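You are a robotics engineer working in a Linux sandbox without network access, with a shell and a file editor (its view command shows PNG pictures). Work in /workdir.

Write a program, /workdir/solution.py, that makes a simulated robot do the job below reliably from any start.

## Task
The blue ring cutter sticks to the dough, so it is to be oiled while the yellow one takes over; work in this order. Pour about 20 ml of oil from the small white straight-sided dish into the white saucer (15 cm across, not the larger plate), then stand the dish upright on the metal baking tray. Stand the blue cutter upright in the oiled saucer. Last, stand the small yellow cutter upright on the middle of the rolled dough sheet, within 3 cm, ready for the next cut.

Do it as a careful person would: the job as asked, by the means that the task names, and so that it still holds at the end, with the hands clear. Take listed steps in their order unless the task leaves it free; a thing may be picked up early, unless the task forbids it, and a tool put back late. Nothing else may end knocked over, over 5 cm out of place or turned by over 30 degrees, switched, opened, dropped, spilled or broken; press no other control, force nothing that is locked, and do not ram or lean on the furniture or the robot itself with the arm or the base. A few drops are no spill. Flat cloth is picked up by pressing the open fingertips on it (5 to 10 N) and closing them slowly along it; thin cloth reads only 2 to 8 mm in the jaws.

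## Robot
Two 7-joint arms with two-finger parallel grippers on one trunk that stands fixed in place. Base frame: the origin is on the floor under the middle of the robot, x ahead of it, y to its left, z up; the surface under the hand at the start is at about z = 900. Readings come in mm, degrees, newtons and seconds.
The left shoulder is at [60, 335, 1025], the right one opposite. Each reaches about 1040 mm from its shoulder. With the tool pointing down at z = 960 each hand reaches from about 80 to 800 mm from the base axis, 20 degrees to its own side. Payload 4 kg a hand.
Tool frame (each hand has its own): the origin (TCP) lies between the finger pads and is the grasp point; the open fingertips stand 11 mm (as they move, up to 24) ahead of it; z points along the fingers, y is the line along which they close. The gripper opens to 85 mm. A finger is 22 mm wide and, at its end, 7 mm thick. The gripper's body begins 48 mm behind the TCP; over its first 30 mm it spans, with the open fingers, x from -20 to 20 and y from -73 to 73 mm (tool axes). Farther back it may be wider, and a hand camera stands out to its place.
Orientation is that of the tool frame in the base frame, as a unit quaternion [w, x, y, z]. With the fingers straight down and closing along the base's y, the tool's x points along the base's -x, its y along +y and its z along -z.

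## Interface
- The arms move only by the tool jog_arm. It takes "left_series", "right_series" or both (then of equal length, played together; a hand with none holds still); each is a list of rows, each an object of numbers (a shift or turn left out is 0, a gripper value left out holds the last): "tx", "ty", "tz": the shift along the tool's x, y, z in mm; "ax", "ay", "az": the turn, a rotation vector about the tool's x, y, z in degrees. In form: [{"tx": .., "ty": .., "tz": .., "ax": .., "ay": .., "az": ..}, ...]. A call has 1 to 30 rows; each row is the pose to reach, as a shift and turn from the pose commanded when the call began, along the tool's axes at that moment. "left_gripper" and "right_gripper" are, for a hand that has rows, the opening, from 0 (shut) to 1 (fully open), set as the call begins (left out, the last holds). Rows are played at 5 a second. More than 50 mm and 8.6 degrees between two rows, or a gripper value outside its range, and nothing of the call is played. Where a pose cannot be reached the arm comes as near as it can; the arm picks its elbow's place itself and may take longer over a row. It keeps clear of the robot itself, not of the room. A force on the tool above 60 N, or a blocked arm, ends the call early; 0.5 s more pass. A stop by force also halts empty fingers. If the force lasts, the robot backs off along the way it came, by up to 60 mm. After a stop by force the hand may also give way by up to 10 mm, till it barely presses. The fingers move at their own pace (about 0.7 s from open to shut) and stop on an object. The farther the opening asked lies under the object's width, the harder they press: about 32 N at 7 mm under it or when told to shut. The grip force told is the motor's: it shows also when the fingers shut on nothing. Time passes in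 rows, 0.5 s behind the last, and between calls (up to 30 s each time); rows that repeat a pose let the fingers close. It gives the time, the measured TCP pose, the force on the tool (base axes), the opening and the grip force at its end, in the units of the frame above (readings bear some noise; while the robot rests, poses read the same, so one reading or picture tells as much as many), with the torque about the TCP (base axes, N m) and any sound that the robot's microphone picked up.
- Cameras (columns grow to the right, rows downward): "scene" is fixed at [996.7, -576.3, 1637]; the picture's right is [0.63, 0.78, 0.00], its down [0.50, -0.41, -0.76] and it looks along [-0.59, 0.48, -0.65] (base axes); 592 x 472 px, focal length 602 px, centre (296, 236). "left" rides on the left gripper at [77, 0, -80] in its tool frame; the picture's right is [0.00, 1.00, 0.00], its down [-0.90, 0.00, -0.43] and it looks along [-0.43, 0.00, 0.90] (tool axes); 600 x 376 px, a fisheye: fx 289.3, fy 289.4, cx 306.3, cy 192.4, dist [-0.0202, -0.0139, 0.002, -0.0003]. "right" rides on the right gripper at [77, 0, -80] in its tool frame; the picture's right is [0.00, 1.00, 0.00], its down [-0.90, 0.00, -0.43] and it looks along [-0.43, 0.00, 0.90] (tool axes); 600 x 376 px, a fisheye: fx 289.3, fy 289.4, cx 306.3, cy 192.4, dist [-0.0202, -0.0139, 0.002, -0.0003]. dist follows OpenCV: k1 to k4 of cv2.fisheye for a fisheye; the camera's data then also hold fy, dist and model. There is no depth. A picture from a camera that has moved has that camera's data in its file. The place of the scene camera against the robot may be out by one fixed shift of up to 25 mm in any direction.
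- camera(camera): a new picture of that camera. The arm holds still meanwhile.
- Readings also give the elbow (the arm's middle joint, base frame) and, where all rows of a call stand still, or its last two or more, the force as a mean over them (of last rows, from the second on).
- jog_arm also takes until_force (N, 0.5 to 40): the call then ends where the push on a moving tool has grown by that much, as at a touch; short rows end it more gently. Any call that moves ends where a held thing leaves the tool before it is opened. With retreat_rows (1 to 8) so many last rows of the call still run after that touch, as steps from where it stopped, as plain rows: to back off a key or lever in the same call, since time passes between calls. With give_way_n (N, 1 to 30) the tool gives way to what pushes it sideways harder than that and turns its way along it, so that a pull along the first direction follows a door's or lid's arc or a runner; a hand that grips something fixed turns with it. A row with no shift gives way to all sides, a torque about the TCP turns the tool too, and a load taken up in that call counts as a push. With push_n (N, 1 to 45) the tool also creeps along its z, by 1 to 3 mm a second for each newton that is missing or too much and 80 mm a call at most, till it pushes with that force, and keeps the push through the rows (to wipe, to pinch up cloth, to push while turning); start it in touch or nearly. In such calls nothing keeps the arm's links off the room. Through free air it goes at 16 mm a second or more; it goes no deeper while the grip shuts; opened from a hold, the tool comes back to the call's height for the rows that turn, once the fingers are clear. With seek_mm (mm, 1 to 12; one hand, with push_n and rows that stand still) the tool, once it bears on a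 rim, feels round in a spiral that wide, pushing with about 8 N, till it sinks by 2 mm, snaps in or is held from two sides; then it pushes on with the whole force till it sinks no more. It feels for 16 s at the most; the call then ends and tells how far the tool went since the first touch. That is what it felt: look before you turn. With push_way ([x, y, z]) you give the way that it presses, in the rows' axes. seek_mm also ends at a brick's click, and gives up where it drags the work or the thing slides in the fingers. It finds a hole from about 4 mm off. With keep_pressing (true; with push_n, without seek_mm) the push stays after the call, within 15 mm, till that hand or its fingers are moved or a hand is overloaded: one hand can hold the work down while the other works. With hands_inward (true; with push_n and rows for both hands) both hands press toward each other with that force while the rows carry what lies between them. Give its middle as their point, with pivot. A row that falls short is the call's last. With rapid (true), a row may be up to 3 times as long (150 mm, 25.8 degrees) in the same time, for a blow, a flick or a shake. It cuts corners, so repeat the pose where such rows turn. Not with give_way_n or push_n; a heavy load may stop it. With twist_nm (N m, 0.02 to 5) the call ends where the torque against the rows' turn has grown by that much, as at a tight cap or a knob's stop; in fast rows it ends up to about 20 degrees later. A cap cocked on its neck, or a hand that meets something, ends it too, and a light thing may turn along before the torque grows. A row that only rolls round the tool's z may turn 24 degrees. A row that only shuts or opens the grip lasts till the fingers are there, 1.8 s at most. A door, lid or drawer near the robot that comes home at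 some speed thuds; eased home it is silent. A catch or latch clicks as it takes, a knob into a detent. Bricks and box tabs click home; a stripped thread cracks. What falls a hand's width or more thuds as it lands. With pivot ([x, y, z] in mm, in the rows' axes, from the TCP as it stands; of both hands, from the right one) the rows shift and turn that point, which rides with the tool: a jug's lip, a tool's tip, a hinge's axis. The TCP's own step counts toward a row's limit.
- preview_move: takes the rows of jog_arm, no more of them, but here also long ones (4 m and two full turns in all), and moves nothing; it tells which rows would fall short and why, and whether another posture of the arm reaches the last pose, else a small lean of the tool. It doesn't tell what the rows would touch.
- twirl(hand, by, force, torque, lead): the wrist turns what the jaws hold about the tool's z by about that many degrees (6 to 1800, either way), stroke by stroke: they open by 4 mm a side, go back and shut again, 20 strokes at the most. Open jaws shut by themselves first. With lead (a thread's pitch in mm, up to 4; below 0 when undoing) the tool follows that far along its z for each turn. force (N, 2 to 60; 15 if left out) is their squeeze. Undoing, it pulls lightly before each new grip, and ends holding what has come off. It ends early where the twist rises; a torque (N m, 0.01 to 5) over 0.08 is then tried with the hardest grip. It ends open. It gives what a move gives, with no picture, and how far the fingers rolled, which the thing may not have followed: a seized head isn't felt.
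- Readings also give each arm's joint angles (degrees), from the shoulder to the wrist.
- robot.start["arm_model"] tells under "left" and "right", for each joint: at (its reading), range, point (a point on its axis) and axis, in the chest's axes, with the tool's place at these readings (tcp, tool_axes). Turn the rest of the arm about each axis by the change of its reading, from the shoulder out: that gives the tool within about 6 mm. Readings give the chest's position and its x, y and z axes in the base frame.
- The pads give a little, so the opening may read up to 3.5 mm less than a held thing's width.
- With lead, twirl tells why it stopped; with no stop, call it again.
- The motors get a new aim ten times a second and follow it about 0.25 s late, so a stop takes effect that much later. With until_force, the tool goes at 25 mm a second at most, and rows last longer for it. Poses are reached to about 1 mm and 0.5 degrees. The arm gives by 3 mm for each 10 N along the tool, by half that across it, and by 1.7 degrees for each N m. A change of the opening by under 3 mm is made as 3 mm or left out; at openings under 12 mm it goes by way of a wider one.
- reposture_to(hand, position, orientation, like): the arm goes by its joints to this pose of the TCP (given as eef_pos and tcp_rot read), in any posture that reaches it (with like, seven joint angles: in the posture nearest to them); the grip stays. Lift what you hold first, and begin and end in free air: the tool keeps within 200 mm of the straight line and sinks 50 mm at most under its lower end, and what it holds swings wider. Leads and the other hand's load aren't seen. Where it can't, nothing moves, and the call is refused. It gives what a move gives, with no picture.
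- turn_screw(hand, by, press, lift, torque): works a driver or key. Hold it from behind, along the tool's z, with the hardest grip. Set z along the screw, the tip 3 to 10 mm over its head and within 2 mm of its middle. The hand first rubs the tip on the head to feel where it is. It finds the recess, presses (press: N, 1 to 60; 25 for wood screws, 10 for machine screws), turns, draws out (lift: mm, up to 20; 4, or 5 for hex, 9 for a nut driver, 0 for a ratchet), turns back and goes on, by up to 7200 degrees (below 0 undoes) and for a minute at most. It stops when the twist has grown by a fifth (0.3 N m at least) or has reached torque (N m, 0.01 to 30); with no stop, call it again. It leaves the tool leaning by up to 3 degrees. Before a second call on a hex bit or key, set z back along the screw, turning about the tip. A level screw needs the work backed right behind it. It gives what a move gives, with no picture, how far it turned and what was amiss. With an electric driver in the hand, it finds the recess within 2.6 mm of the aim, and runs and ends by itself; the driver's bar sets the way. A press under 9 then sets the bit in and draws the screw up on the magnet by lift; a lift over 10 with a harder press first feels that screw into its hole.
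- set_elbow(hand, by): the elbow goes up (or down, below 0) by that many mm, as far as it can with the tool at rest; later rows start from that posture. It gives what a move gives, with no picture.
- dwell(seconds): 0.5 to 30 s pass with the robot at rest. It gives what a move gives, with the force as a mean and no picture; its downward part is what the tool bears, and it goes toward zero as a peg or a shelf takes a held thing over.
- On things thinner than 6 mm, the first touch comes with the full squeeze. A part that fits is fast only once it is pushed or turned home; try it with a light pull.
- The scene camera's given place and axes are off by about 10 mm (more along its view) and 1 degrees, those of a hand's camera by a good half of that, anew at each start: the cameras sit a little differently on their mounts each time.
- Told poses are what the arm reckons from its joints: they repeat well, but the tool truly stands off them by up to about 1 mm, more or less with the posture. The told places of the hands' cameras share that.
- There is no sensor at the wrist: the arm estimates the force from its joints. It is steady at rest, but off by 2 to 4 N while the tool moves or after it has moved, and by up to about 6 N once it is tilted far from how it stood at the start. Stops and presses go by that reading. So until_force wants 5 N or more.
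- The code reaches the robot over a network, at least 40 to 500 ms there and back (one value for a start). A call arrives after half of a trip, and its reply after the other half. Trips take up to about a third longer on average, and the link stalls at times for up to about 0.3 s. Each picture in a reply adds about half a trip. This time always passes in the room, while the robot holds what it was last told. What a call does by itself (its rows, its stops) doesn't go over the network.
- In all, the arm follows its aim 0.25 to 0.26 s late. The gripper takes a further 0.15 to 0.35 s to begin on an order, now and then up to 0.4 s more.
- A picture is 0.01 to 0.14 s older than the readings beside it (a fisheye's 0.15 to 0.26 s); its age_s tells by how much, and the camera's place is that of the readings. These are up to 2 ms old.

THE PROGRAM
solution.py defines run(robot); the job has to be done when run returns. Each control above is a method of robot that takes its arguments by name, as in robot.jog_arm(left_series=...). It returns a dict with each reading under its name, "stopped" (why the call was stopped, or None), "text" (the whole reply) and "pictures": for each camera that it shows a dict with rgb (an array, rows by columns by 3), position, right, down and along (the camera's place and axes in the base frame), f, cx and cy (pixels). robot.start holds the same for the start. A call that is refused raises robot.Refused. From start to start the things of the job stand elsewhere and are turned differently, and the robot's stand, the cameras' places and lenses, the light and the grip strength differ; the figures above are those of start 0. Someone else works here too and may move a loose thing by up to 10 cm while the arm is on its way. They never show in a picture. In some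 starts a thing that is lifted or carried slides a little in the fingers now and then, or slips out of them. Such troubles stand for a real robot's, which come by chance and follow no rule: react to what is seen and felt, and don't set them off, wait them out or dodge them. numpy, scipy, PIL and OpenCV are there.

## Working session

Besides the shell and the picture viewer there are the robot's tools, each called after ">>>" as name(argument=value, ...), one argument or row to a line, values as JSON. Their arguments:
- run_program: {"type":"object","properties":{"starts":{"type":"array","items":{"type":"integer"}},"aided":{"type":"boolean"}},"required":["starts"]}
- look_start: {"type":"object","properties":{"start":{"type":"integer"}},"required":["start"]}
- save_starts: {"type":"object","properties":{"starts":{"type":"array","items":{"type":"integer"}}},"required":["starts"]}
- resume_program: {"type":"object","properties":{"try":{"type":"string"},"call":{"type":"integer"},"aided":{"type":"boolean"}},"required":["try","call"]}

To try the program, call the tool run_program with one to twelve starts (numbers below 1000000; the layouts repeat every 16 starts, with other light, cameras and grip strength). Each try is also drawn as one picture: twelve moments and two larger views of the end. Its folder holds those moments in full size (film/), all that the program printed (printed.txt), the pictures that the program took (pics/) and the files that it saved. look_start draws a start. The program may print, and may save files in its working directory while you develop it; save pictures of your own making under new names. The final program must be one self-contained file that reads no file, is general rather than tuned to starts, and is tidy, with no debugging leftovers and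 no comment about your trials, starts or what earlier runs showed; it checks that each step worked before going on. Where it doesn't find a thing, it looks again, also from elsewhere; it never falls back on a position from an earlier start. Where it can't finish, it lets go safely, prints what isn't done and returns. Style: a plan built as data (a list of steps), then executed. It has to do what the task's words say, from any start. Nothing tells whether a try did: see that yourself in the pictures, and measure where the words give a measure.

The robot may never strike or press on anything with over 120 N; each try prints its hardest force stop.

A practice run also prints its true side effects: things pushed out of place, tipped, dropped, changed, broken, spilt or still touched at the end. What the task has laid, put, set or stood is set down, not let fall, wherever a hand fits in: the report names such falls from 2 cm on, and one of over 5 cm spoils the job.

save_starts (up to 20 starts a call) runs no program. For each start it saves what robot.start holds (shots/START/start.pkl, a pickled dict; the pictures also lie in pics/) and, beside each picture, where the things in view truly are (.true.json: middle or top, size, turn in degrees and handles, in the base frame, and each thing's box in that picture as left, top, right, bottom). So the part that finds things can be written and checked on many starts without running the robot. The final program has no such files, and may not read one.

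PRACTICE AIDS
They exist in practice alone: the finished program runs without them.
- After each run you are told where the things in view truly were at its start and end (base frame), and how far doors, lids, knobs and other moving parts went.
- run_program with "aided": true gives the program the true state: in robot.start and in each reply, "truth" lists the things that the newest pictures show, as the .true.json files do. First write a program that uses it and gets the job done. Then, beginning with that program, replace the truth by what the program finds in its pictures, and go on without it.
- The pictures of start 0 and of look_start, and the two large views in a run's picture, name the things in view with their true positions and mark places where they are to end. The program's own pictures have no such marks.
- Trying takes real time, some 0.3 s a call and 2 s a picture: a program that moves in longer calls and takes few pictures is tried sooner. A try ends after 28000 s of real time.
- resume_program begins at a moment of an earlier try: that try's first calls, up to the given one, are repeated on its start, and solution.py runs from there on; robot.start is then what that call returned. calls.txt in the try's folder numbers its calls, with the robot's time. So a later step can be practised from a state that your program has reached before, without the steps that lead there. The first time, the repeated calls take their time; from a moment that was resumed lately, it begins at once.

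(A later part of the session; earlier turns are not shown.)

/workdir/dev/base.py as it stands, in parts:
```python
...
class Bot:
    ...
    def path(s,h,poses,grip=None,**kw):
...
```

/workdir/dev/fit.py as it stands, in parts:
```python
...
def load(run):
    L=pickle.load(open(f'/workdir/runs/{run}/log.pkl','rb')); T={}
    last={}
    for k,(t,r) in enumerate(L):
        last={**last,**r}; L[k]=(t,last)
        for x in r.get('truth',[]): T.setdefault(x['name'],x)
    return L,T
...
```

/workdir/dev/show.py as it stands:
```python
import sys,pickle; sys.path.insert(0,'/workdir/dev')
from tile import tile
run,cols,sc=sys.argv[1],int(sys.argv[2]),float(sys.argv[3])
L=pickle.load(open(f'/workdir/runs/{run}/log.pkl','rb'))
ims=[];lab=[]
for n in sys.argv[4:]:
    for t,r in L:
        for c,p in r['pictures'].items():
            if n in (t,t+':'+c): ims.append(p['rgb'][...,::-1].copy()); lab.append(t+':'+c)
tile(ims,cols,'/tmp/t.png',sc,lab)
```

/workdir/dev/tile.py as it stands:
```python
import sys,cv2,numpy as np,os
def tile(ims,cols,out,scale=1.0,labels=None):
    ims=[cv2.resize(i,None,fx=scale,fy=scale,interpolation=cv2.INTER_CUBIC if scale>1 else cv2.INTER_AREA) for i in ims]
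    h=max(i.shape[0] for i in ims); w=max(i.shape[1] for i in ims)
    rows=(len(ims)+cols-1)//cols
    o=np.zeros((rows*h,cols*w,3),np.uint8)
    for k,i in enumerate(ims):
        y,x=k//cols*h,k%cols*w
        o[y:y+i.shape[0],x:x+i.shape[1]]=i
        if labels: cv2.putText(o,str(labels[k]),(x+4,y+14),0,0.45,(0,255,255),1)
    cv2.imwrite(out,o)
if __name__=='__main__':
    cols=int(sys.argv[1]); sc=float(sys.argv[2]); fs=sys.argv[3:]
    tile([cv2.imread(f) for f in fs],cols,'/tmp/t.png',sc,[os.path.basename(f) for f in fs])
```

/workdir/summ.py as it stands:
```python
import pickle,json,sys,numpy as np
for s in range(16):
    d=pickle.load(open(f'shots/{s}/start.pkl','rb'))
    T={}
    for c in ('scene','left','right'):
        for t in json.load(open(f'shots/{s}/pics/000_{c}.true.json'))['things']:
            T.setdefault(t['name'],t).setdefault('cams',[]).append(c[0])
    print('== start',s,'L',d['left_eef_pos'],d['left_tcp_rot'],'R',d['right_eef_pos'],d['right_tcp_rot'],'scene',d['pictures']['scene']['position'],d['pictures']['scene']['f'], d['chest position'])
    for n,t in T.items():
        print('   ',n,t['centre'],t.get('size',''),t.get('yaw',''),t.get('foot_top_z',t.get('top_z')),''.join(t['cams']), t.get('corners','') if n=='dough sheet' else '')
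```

```bash
cd /workdir; cat dev/e5.py; python3 summ.py; cat shots/0/*scene*.true.json 2>/dev/null | head -100; ls shots/0 shots/0/*
```

```text
def run(robot):
    b=Bot(robot)
    T=truth(robot.start)
    C={k:np.array(v['centre']) for k,v in T.items()}
    park={'left':[330,560,1180],'right':[330,-560,1180]}
    for h in ('left','right'):
        p,R=b.pose(h); b.go(h,p+[0,0,0],tool(bearing(h,p)+(-90 if h=='left' else 90))); b.go(h,park[h],tool(bearing(h,park[h]),10))
    def views(h,name,specs,tag):
        for k,(rel,lean,dist) in enumerate(specs):
            c=C[name]; R=tool(bearing(h,c)+rel,lean); p=aim(c,R,dist)
            if margin(h,p,R)<3: print('skip',name,rel,lean,margin(h,p,R)); continue
            q,_=b.pose(h)
            if k==0: b.go(h,[q[0],q[1],max(q[2],1020)],grip=1)
            b.go(h,p,R,hold=2); b.cam(h,f'{name}|{h}|{k}|{tag}')
            for n,v in truth(b.log[-1][1]).items(): C[n]=np.array(v['centre'])
    h='left'
    def survey(tag):
        views(h,'saucer',[(-100,-10,200),(-30,25,170),(30,25,220),(100,-10,180)],tag)
        views(h,'oil dish',[(120,-10,170),(40,20,160),(-40,5,160),(-120,-10,170)],tag)
    survey(0)
    for stage,angles in enumerate([(25,32,38,42,46,50,54),(32,42,50,55,58,61,64,67),(42,55,65,70,75,80,85,92)]):
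        d=C['oil dish']; sa=C['saucer']; foot=np.array([d[0],d[1],900.])
        rel=np.array([0,38.,47.5])
        def tcp(foot,R): return foot-R@rel
        def pour(yaw,th):
            R=tool(yaw,0,th-3.7); M=rv([0,0,yaw])@rv([th,0,0]); lip=np.array([sa[0],sa[1],930+46*np.cos(np.radians(min(th,85)))])
            return tcp(lip-M@[0,-45,46],R),R
        yp=max(range(-180,180,10),key=lambda y:min(margin(h,*pour(y,t)) for t in range(0,96,8)))
        print('pour yaw',yp,min(margin(h,*pour(yp,t)) for t in range(0,96,8)))
        R0=tool(yp,0,-3.7)
        for k in range(3):
            g=tcp(foot,R0)+[0,0,-1.5]
            b.go(h,g+[0,0,60],R0,grip=0.3); b.cam(h,f'pre|{stage}')
            b.go(h,g,R0,step=15,hold=2)
            b.go(h,g,R0,grip=0,hold=4); b.cam(h,f'closed|{stage}')
            r=b.go(h,g+[0,0,31],R0,step=4,hold=3); b.cam(h,f'lifted|{stage}')
            t=truth(b.log[-1][1])['oil dish']; print(r[h+'_eef_pos'],t['centre'],t['tilt'])
            if r[h+'_opening']>2: break
            foot[:2]=t['centre'][:2]
        b.go(h,*pour(yp,0),step=10); b.keep(robot.dwell(seconds=2)); b.cam(h,f'over|{stage}')
        th=0
        for nt in angles:
            n=int(np.ceil((nt-th)/1.5)); b.path(h,[pour(yp,a) for a in np.linspace(th,nt,n+1)[1:]]); th=nt
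            for k,w in enumerate((0,1.5,2.5)):
                if w: b.keep(robot.dwell(seconds=w))
                b.cam(h,f'L{th}|{stage}|{k}')
            t=truth(b.log[-1][1]).get('oil dish'); print(th,t['centre'],t['tilt'],b.last[h+'_joint angles'])
        b.path(h,[pour(yp,a) for a in np.linspace(th,0,int(th/2.5)+1)[1:]])
        b.keep(robot.dwell(seconds=2)); b.cam(h,f'after|{stage}')
        b.go(h,g+[0,0,31],R0,step=12)
        b.go(h,g+[0,0,-8],R0,step=4,until_force=5)
        b.go(h,grip=0.3,hold=4); b.go(h,g+[0,0,70])
        survey(stage+1)
    b.save()
== start 0 L [436.7, 144.6, 1130.1] [0.0, 0.0, 1.0, 0.0] R [337.7, -165.1, 1208.7] [0.0, 0.001, 1.0, 0.001] scene [ 996.7 -576.3 1637. ] 602.5 [-0.2, -0.1, 1024.7]
    oil dish [386.0, 60.0, 923.0] [90.0, 88.0, 46.0] -172.0 [900.0, 946.0] slr 
    saucer [459.0, -92.0, 910.0] [150.0, 148.0, 20.0] 2.0 [900.0, 920.0] slr 
    baking tray [455.0, 320.0, 909.0] [390.0, 270.0, 18.0] -90.0 [900.0, 918.0] slr 
    round dough cutter [702.0, -82.0, 925.0] [61.0, 61.0, 34.0] -83.0 [908.0, 942.0] slr 
    small dough cutter [382.0, -464.0, 917.0] [47.0, 47.0, 34.0] -57.0 [900.0, 934.0] slr 
    dough sheet [789.0, -116.0, 904.0]   908.0 slr [[894.0, -230.0, 908.0], [882.0, -17.0, 908.0], [676.0, 16.0, 908.0], [667.0, -244.0, 908.0]]
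    dough scrap [652.0, -195.0, 904.0]   907.0 slr 
    dough round [674.0, -154.0, 906.0]   915.0 slr 
== start 1 L [367.2, 83.2, 1158.4] [0.0, -0.001, 1.0, 0.0] R [335.8, -169.8, 1208.7] [0.0, 0.0, 1.0, 0.0] scene [ 900.   626.9 1718.6] 557.3 [-0.0, -0.1, 1024.8]
    oil dish [451.0, 51.0, 923.0] [90.0, 88.0, 46.0] -109.0 [900.0, 946.0] slr 
    saucer [527.0, -96.0, 910.0] [150.0, 148.0, 20.0] -91.0 [900.0, 920.0] slr 
    baking tray [505.0, 320.0, 909.0] [390.0, 270.0, 18.0] -90.0 [900.0, 918.0] slr 
    round dough cutter [752.0, -82.0, 925.0] [61.0, 61.0, 34.0] -83.0 [908.0, 942.0] slr 
    small dough cutter [588.0, -433.0, 917.0] [47.0, 47.0, 34.0] -120.0 [900.0, 934.0] slr 
    dough sheet [839.0, -116.0, 904.0]   908.0 slr [[944.0, -230.0, 908.0], [932.0, -17.0, 908.0], [726.0, 16.0, 908.0], [717.0, -244.0, 908.0]]
== start 2 L [360.5, 107.9, 1178.5] [0.0, 0.0, 1.0, 0.0] R [405.2, -217.4, 1131.0] [0.0, 0.001, 1.0, 0.0] scene [ 901.4  419.1 1822. ] 536.1 [-0.0, -0.0, 1024.7]
    oil dish [290.0, 58.0, 923.0] [90.0, 88.0, 46.0] -171.0 [900.0, 946.0] slr 
    saucer [360.0, -148.0, 910.0] [150.0, 148.0, 20.0] 177.0 [900.0, 920.0] slr 
    baking tray [316.0, 360.0, 909.0] [390.0, 270.0, 18.0] -89.0 [900.0, 918.0] slr 
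    round dough cutter [602.0, -82.0, 925.0] [61.0, 61.0, 34.0] -83.0 [908.0, 942.0] slr 
    small dough cutter [308.0, -438.0, 917.0] [47.0, 47.0, 34.0] -128.0 [900.0, 934.0] slr 
    dough sheet [689.0, -116.0, 904.0]   908.0 slr [[794.0, -229.0, 908.0], [782.0, -16.0, 908.0], [576.0, 17.0, 908.0], [567.0, -244.0, 908.0]]
    dough scrap [552.0, -195.0, 904.0]   907.0 slr 
    dough round [584.0, -214.0, 905.0]   909.0 ssllrr 
    silicone baking mat [750.0, -100.0, 900.0]   900.0 slr 
== start 3 L [460.1, -5.8, 1156.4] [0.001, 0.0, 1.0, 0.0] R [444.8, -428.5, 1130.8] [0.0, 0.001, 1.0, 0.001] scene [ 927.6 -792.5 1560.2] 600.5 [-0.1, -0.0, 1024.8]
    oil dish [589.0, -107.0, 923.0] [90.0, 88.0, 46.0] 160.0 [900.0, 946.0] slr 
    saucer [434.0, -464.0, 910.0] [150.0, 148.0, 20.0] 126.0 [900.0, 920.0] slr 
    baking tray [505.0, 170.0, 909.0] [390.0, 270.0, 18.0] -90.0 [900.0, 918.0] slr 
    round dough cutter [752.0, -232.0, 925.0] [61.0, 61.0, 34.0] -83.0 [908.0, 942.0] slr 
    small dough cutter [585.0, -491.0, 917.0] [47.0, 47.0, 34.0] 105.0 [900.0, 934.0] slr 
    dough sheet [839.0, -266.0, 904.0]   908.0 slr [[944.0, -380.0, 908.0], [932.0, -167.0, 908.0], [726.0, -134.0, 908.0], [717.0, -394.0, 908.0]]
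    dough scrap [702.0, -345.0, 904.0]   907.0 slr 
    dough round [734.0, -364.0, 905.0]   909.0 ssllrr 
== start 4 L [362.0, 103.5, 1173.7] [0.0, 0.001, 1.0, 0.0] R [305.4, -219.5, 1232.2] [0.0, 0.0, 1.0, 0.0] scene [ 867.6  913.8 2003.9] 648.4 [0.1, 0.1, 1024.6]
    oil dish [473.0, 51.0, 923.0] [90.0, 88.0, 46.0] -97.0 [900.0, 946.0] slr 
    saucer [365.0, -129.0, 910.0] [150.0, 148.0, 20.0] -13.0 [900.0, 920.0] slr 
    baking tray [376.0, 351.0, 909.0] [390.0, 270.0, 18.0] 97.0 [900.0, 918.0] slr 
    round dough cutter [652.0, -82.0, 925.0] [61.0, 61.0, 34.0] -83.0 [908.0, 942.0] slr 
    small dough cutter [473.0, -395.0, 917.0] [47.0, 47.0, 34.0] 26.0 [900.0, 934.0] slr 
    dough sheet [739.0, -116.0, 904.0]   908.0 slr [[844.0, -230.0, 908.0], [832.0, -17.0, 908.0], [626.0, 16.0, 908.0], [617.0, -244.0, 908.0]]
    dough scrap [602.0, -195.0, 904.0]   907.0 slr 
== start 5 L [370.7, 63.5, 1130.9] [0.0, 0.001, 1.0, 0.0] R [321.4, -195.5, 1218.4] [0.0, 0.0, 1.0, 0.0] scene [ 703.1  636.4 1727.3] 557.5 [-0.1, 0.0, 1024.8]
    oil dish [420.0, 0.0, 923.0] [90.0, 88.0, 46.0] -90.0 [900.0, 946.0] slr 
    saucer [421.0, -134.0, 910.0] [150.0, 148.0, 20.0] 90.0 [900.0, 920.0] slr 
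    baking tray [405.0, 270.0, 909.0] [390.0, 270.0, 18.0] -90.0 [900.0, 918.0] slr 
    round dough cutter [652.0, -132.0, 925.0] [61.0, 61.0, 34.0] -83.0 [908.0, 942.0] slr 
    small dough cutter [457.0, -393.0, 917.0] [47.0, 47.0, 34.0] -97.0 [900.0, 934.0] slr 
    dough sheet [739.0, -166.0, 904.0]   908.0 slr [[844.0, -280.0, 908.0], [832.0, -67.0, 908.0], [626.0, -34.0, 908.0], [617.0, -294.0, 908.0]]
    dough scrap [602.0, -245.0, 904.0]   907.0 slr 
    dough round [624.0, -204.0, 906.0]   915.0 ssllrr 
== start 6 L [360.9, 105.9, 1163.1] [0.0, 0.0, 1.0, -0.001] R [320.3, -197.8, 1232.9] [0.0, 0.001, 1.0, 0.0] scene [ 975.9 -430.2 1743.8] 596.2 [-0.1, 0.1, 1024.9]
    oil dish [518.0, 61.0, 923.0] [90.0, 88.0, 46.0] -83.0 [900.0, 946.0] slr 
    saucer [481.0, -93.0, 910.0] [150.0, 148.0, 20.0] -89.0 [900.0, 920.0] slr 
    baking tray [455.0, 320.0, 909.0] [390.0, 270.0, 18.0] -90.0 [900.0, 918.0] slr 
    round dough cutter [702.0, -82.0, 925.0] [61.0, 61.0, 34.0] -83.0 [908.0, 942.0] slr 
    small dough cutter [331.0, -379.0, 917.0] [47.0, 47.0, 34.0] 13.0 [900.0, 934.0] slr 
    dough sheet [789.0, -116.0, 904.0]   908.0 slr [[894.0, -230.0, 908.0], [882.0, -17.0, 908.0], [676.0, 16.0, 908.0], [667.0, -244.0, 908.0]]
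== start 7 L [438.9, 136.2, 1131.1] [0.0, 0.001, 1.0, 0.0] R [434.0, -327.1, 1131.3] [0.001, 0.001, 1.0, 0.0] scene [ 963.1 -215.4 1773.6] 551.9 [-0.1, 0.2, 1024.7]
    oil dish [459.0, 12.0, 923.0] [90.0, 88.0, 46.0] 89.0 [900.0, 946.0] slr 
    saucer [457.0, -142.0, 910.0] [150.0, 148.0, 20.0] 91.0 [900.0, 920.0] slr 
    baking tray [405.0, 270.0, 909.0] [390.0, 270.0, 18.0] -90.0 [900.0, 918.0] slr 
    round dough cutter [652.0, -132.0, 925.0] [61.0, 61.0, 34.0] -83.0 [908.0, 942.0] slr 
    small dough cutter [473.0, -291.0, 917.0] [47.0, 47.0, 34.0] -109.0 [900.0, 934.0] slr 
    dough sheet [739.0, -166.0, 904.0]   908.0 slr [[844.0, -280.0, 908.0], [832.0, -67.0, 908.0], [626.0, -34.0, 908.0], [617.0, -294.0, 908.0]]
    dough scrap [602.0, -245.0, 904.0]   907.0 slr 
    dough round [634.0, -264.0, 905.0]   909.0 ssllrr 
    rolling pin [780.0, 290.0, 928.0] [420.0, 55.0, 55.0] 2.0 [900.0, 955.0] slr 
== start 8 L [370.2, 66.2, 1130.8] [0.0, 0.0, 1.0, 0.0] R [437.3, -391.0, 1131.1] [0.001, 0.0, 1.0, 0.0] scene [ 724.7  778.5 1597.1] 542.9 [-0.0, 0.1, 1024.9]
    oil dish [480.0, -23.0, 923.0] [90.0, 88.0, 46.0] 65.0 [900.0, 946.0] slr 
    saucer [431.0, -249.0, 910.0] [150.0, 148.0, 20.0] 134.0 [900.0, 920.0] slr 
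    baking tray [411.0, 271.0, 909.0] [390.0, 270.0, 18.0] 89.0 [900.0, 918.0] slr 
    round dough cutter [702.0, -182.0, 925.0] [61.0, 61.0, 34.0] -83.0 [908.0, 942.0] slr 
    small dough cutter [497.0, -608.0, 917.0] [47.0, 47.0, 34.0] -56.0 [900.0, 934.0] slr 
    dough sheet [789.0, -216.0, 904.0]   908.0 slr [[894.0, -329.0, 908.0], [882.0, -116.0, 908.0], [676.0, -83.0, 908.0], [667.0, -344.0, 908.0]]
    dough scrap [652.0, -295.0, 904.0]   907.0 slr 
    dough round [684.0, -314.0, 905.0]   909.0 ssllrr 
== start 9 L [441.2, 127.5, 1131.3] [0.0, 0.001, 1.0, 0.0] R [424.2, -177.5, 1155.5] [0.0, 0.001, 1.0, 0.001] scene [1104.5    2.5 1846.7] 539.9 [0.0, 0.0, 1024.7]
    oil dish [582.0, 86.0, 923.0] [90.0, 88.0, 46.0] -9.0 [900.0, 946.0] slr 
    saucer [443.0, -124.0, 910.0] [150.0, 148.0, 20.0] -85.0 [900.0, 920.0] slr 
    baking tray [505.0, 370.0, 909.0] [390.0, 270.0, 18.0] -90.0 [900.0, 918.0] slr 
    round dough cutter [752.0, -32.0, 925.0] [61.0, 61.0, 34.0] -83.0 [908.0, 942.0] slr 
    small dough cutter [602.0, -417.0, 917.0] [47.0, 47.0, 34.0] -87.0 [900.0, 934.0] slr 
    dough sheet [839.0, -66.0, 904.0]   908.0 slr [[944.0, -180.0, 908.0], [932.0, 33.0, 908.0], [727.0, 66.0, 908.0], [717.0, -194.0, 908.0]]
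    dough scrap [702.0, -145.0, 904.0]   907.0 slr 
    dough round [724.0, -104.0, 906.0]   915.0 ssllrr 
== start 10 L [373.1, 48.1, 1252.2] [0.0, 0.0, 1.0, 0.0] R [299.0, -228.8, 1219.0] [0.0, 0.001, 1.0, 0.001] scene [ 933.   530.7 1663.4] 508.0 [-0.1, 0.1, 1024.8]
    oil dish [337.0, 34.0, 923.0] [90.0, 88.0, 46.0] -5.0 [900.0, 946.0] slr 
    saucer [330.0, -272.0, 910.0] [150.0, 148.0, 20.0] 176.0 [900.0, 920.0] slr 
    baking tray [405.0, 320.0, 909.0] [390.0, 270.0, 18.0] -90.0 [900.0, 918.0] slr 
    round dough cutter [652.0, -82.0, 925.0] [61.0, 61.0, 34.0] -83.0 [908.0, 942.0] slr 
    small dough cutter [465.0, -286.0, 917.0] [47.0, 47.0, 34.0] 134.0 [900.0, 934.0] slr 
    dough sheet [739.0, -116.0, 904.0]   908.0 slr [[844.0, -230.0, 908.0], [832.0, -17.0, 908.0], [626.0, 16.0, 908.0], [617.0, -244.0, 908.0]]
    dough scrap [602.0, -195.0, 904.0]   907.0 slr 
== start 11 L [346.7, 145.8, 1165.3] [0.0, 0.0, 1.0, 0.0] R [411.0, -206.8, 1131.0] [0.001, 0.0, 1.0, 0.0] scene [ 885.2  791.8 1532.5] 565.0 [0.2, 0.1, 1024.7]
    oil dish [550.0, 27.0, 923.0] [90.0, 88.0, 46.0] -95.0 [900.0, 946.0] slr 
    saucer [500.0, -110.0, 910.0] [150.0, 148.0, 20.0] -90.0 [900.0, 920.0] slr 
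    baking tray [505.0, 320.0, 909.0] [390.0, 270.0, 18.0] -90.0 [900.0, 918.0] slr 
    round dough cutter [752.0, -82.0, 925.0] [61.0, 61.0, 34.0] -83.0 [908.0, 942.0] slr 
    small dough cutter [442.0, -233.0, 917.0] [47.0, 47.0, 34.0] 150.0 [900.0, 934.0] slr 
    dough sheet [839.0, -116.0, 904.0]   908.0 slr [[944.0, -229.0, 908.0], [932.0, -16.0, 908.0], [726.0, 17.0, 908.0], [717.0, -244.0, 908.0]]
    dough scrap [702.0, -195.0, 904.0]   907.0 slr 
    dough round [724.0, -154.0, 906.0]   915.0 ssllrr 
== start 12 L [421.6, 183.8, 1131.1] [0.0, 0.001, 1.0, 0.0] R [325.0, -189.8, 1225.8] [0.0, 0.0, 1.0, 0.0] scene [ 479.2  934.5 1504. ] 544.4 [0.1, -0.2, 1024.7]
    oil dish [540.0, 56.0, 923.0] [90.0, 88.0, 46.0] 165.0 [900.0, 946.0] slr 
    saucer [434.0, -100.0, 910.0] [150.0, 148.0, 20.0] -98.0 [900.0, 920.0] slr 
    baking tray [505.0, 320.0, 909.0] [390.0, 270.0, 18.0] -90.0 [900.0, 918.0] slr 
    round dough cutter [752.0, -82.0, 925.0] [61.0, 61.0, 34.0] -83.0 [908.0, 942.0] slr 
    small dough cutter [613.0, -125.0, 917.0] [47.0, 47.0, 34.0] 86.0 [900.0, 934.0] slr 
    dough sheet [839.0, -116.0, 904.0]   908.0 slr [[944.0, -230.0, 908.0], [932.0, -17.0, 908.0], [726.0, 16.0, 908.0], [717.0, -244.0, 908.0]]
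== start 13 L [368.8, 74.1, 1163.2] [-0.001, -0.001, 1.0, 0.0] R [362.2, -283.7, 1204.7] [0.001, 0.0, 1.0, 0.0] scene [ 981.4  522.9 1694.9] 502.7 [-0.0, -0.0, 1024.7]
    oil dish [406.0, -94.0, 923.0] [90.0, 88.0, 46.0] -167.0 [900.0, 946.0] slr 
    saucer [571.0, -238.0, 910.0] [150.0, 148.0, 20.0] -88.0 [900.0, 920.0] slr 
    baking tray [489.0, 266.0, 909.0] [390.0, 270.0, 18.0] 93.0 [900.0, 918.0] slr 
    round dough cutter [752.0, -182.0, 925.0] [61.0, 61.0, 34.0] -83.0 [908.0, 942.0] slr 
    small dough cutter [405.0, -277.0, 917.0] [47.0, 47.0, 34.0] -103.0 [900.0, 934.0] slr 
    dough sheet [839.0, -216.0, 904.0]   908.0 slr [[944.0, -330.0, 908.0], [932.0, -117.0, 908.0], [726.0, -84.0, 908.0], [717.0, -344.0, 908.0]]
== start 14 L [539.4, 64.1, 1130.8] [0.0, 0.0, 1.0, 0.0] R [459.3, -393.1, 1131.2] [0.001, 0.0, 1.0, 0.0] scene [ 848.5 -669.4 1716.3] 565.6 [-0.1, -0.1, 1024.8]
    oil dish [432.0, -46.0, 923.0] [90.0, 88.0, 46.0] 74.0 [900.0, 946.0] slr 
    saucer [527.0, -247.0, 910.0] [150.0, 148.0, 20.0] 90.0 [900.0, 920.0] slr 
    baking tray [505.0, 220.0, 909.0] [390.0, 270.0, 18.0] -90.0 [900.0, 918.0] slr 
    round dough cutter [752.0, -182.0, 925.0] [61.0, 61.0, 34.0] -83.0 [908.0, 942.0] slr 
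    small dough cutter [422.0, -505.0, 917.0] [47.0, 47.0, 34.0] -114.0 [900.0, 934.0] slr 
    dough sheet [839.0, -216.0, 904.0]   908.0 slr [[944.0, -329.0, 908.0], [932.0, -116.0, 908.0], [726.0, -83.0, 908.0], [717.0, -344.0, 908.0]]
    dough scrap [702.0, -295.0, 904.0]   907.0 slr 
    dough round [734.0, -314.0, 905.0]   909.0 ssllrr 
    rolling pin [880.0, 240.0, 928.0] [420.0, 55.0, 55.0] 2.0 [900.0, 955.0] slr 
== start 15 L [371.5, 57.6, 1131.4] [0.0, 0.0, 1.0, 0.0] R [355.6, -291.4, 1173.9] [0.0, 0.0, 1.0, 0.0] scene [ 914.8  505.  1711.2] 546.8 [0.1, -0.1, 1024.8]
    oil dish [448.0, -47.0, 923.0] [90.0, 88.0, 46.0] -173.0 [900.0, 946.0] slr 
    saucer [491.0, -185.0, 910.0] [150.0, 148.0, 20.0] 91.0 [900.0, 920.0] slr 
    baking tray [455.0, 220.0, 909.0] [390.0, 270.0, 18.0] -90.0 [900.0, 918.0] slr 
    round dough cutter [702.0, -182.0, 925.0] [61.0, 61.0, 34.0] -83.0 [908.0, 942.0] slr 
    small dough cutter [378.0, -462.0, 917.0] [47.0, 47.0, 34.0] 175.0 [900.0, 934.0] slr 
    dough sheet [789.0, -216.0, 904.0]   908.0 slr [[894.0, -330.0, 908.0], [882.0, -117.0, 908.0], [676.0, -84.0, 908.0], [667.0, -344.0, 908.0]]
    dough scrap [652.0, -295.0, 904.0]   907.0 slr 
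    dough round [674.0, -254.0, 906.0]   915.0 ssllrr 
shots/0/start.pkl

shots/0:
pics
start.pkl

shots/0/pics:
000_left.json
000_left.png
000_left.true.json
000_right.json
000_right.png
000_right.true.json
000_scene.json
000_scene.png
000_scene.true.json
```

View /workdir/start0/pics/000_scene.png

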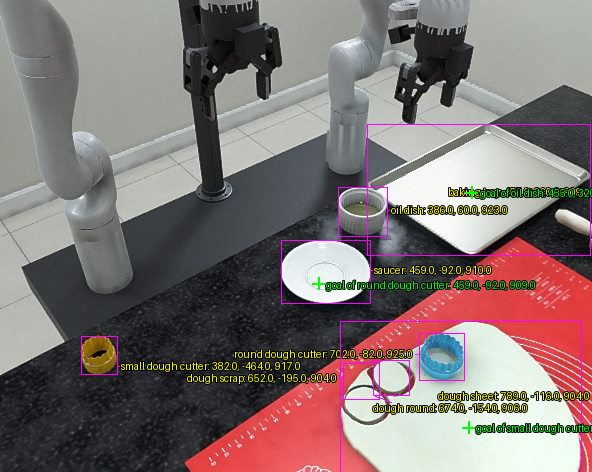

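```bash
cd /workdir; python3 - <<'E'
import sys; sys.path.insert(0,'dev')
from tile import tile
import cv2
tile([cv2.imread(f'shots/{i}/pics/000_scene.png') for i in range(16)],4,'/tmp/t.png',.8,list(range(16)))
E
python3 -c "
import json;print(json.dumps(json.load(open('/workdir/shots/0/pics/000_scene.true.json')))[:2500])"
```

```text
{"time_s": 0.0, "things": [{"name": "oil dish", "centre": [386.0, 60.0, 923.0], "size": [90.0, 88.0, 46.0], "yaw": -172.0, "tilt": 0, "foot_top_z": [900.0, 946.0], "box": [338, 187, 387, 236]}, {"name": "saucer", "centre": [459.0, -92.0, 910.0], "size": [150.0, 148.0, 20.0], "yaw": 2.0, "tilt": 0, "foot_top_z": [900.0, 920.0], "box": [281, 240, 370, 303]}, {"name": "baking tray", "centre": [455.0, 320.0, 909.0], "size": [390.0, 270.0, 18.0], "yaw": -90.0, "tilt": 0, "foot_top_z": [900.0, 918.0], "box": [367, 124, 590, 255]}, {"name": "round dough cutter", "centre": [702.0, -82.0, 925.0], "size": [61.0, 61.0, 34.0], "yaw": -83.0, "tilt": 0, "foot_top_z": [908.0, 942.0], "box": [419, 333, 464, 380]}, {"name": "small dough cutter", "centre": [382.0, -464.0, 917.0], "size": [47.0, 47.0, 34.0], "yaw": -57.0, "tilt": 0, "foot_top_z": [900.0, 934.0], "box": [81, 336, 117, 374]}, {"name": "dough sheet", "centre": [789.0, -116.0, 904.0], "corners": [[894.0, -230.0, 908.0], [882.0, -17.0, 908.0], [676.0, 16.0, 908.0], [667.0, -244.0, 908.0]], "top_z": 908.0, "box": [340, 321, 581, 472]}, {"name": "dough scrap", "centre": [652.0, -195.0, 904.0], "corners": [[656.0, -229.0, 907.0], [668.0, -184.0, 901.0], [641.0, -170.0, 901.0], [655.0, -229.0, 907.0]], "top_z": 907.0, "box": [343, 363, 379, 399]}, {"name": "dough round", "centre": [674.0, -154.0, 906.0], "corners": [[695.0, -138.0, 909.0], [660.0, -132.0, 907.0], [653.0, -169.0, 910.0], [688.0, -175.0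, 909.0]], "top_z": 915.0, "box": [373, 360, 409, 395]}]}
```

View /tmp/t.png

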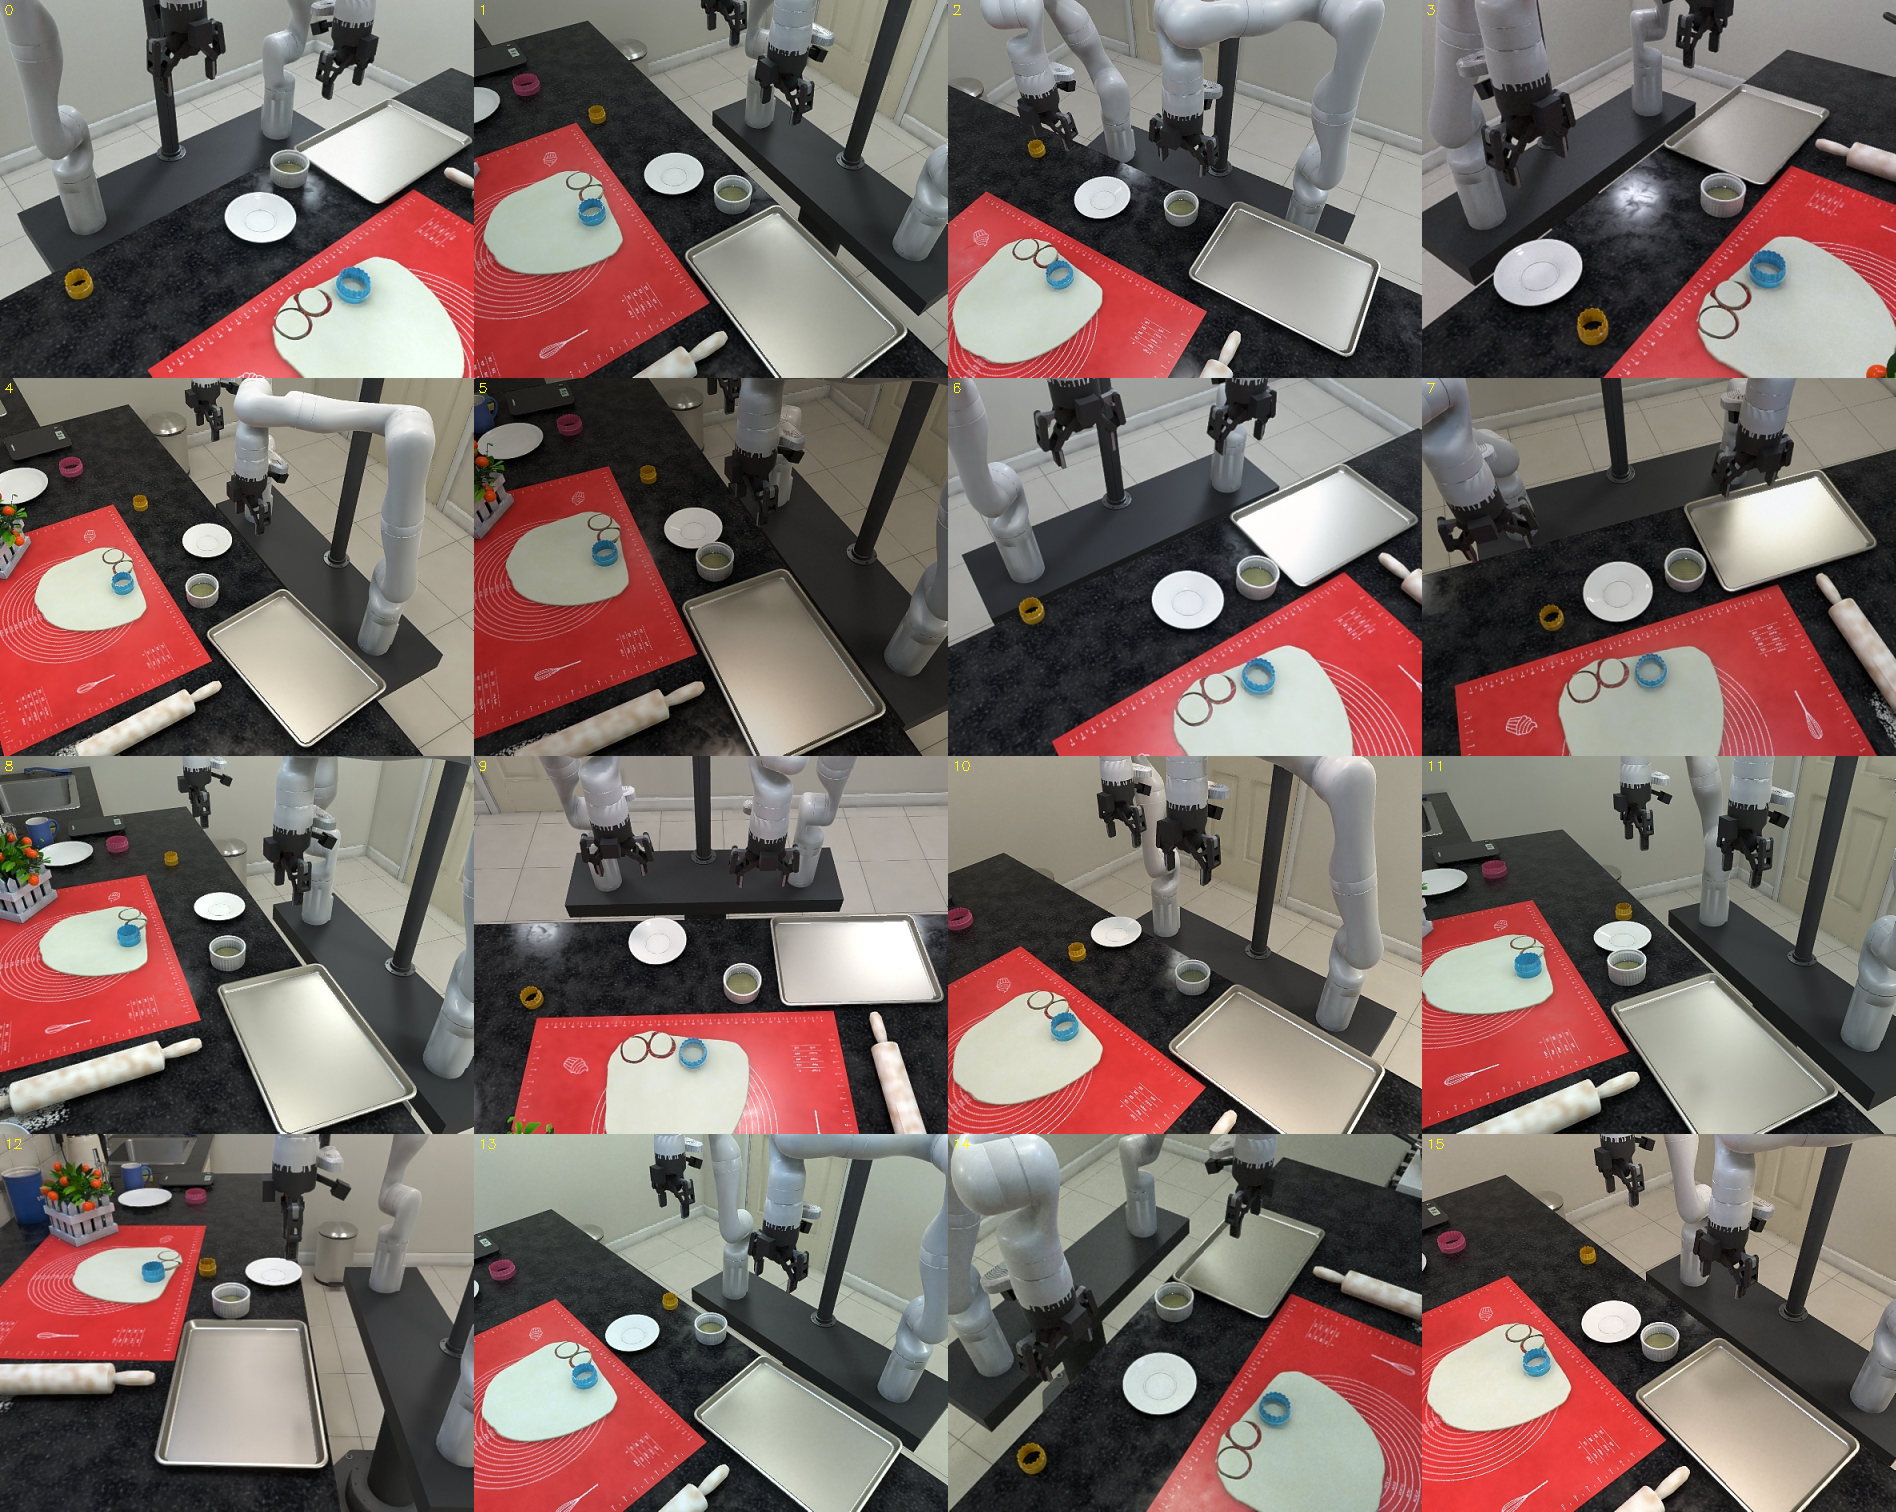

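```bash
cd /workdir; python3 dev/show.py 007_start5 3 1.05 'lifted|0' 'over|0' 'L25|0|2' 'L42|0|2' 'L50|0|2' 'L54|0|2' 'L55|1|2' 'L61|1|0' 'L61|1|2' 'L64|1|2' 'L67|1|2' 'after|1'
```

```text
(no output)
```

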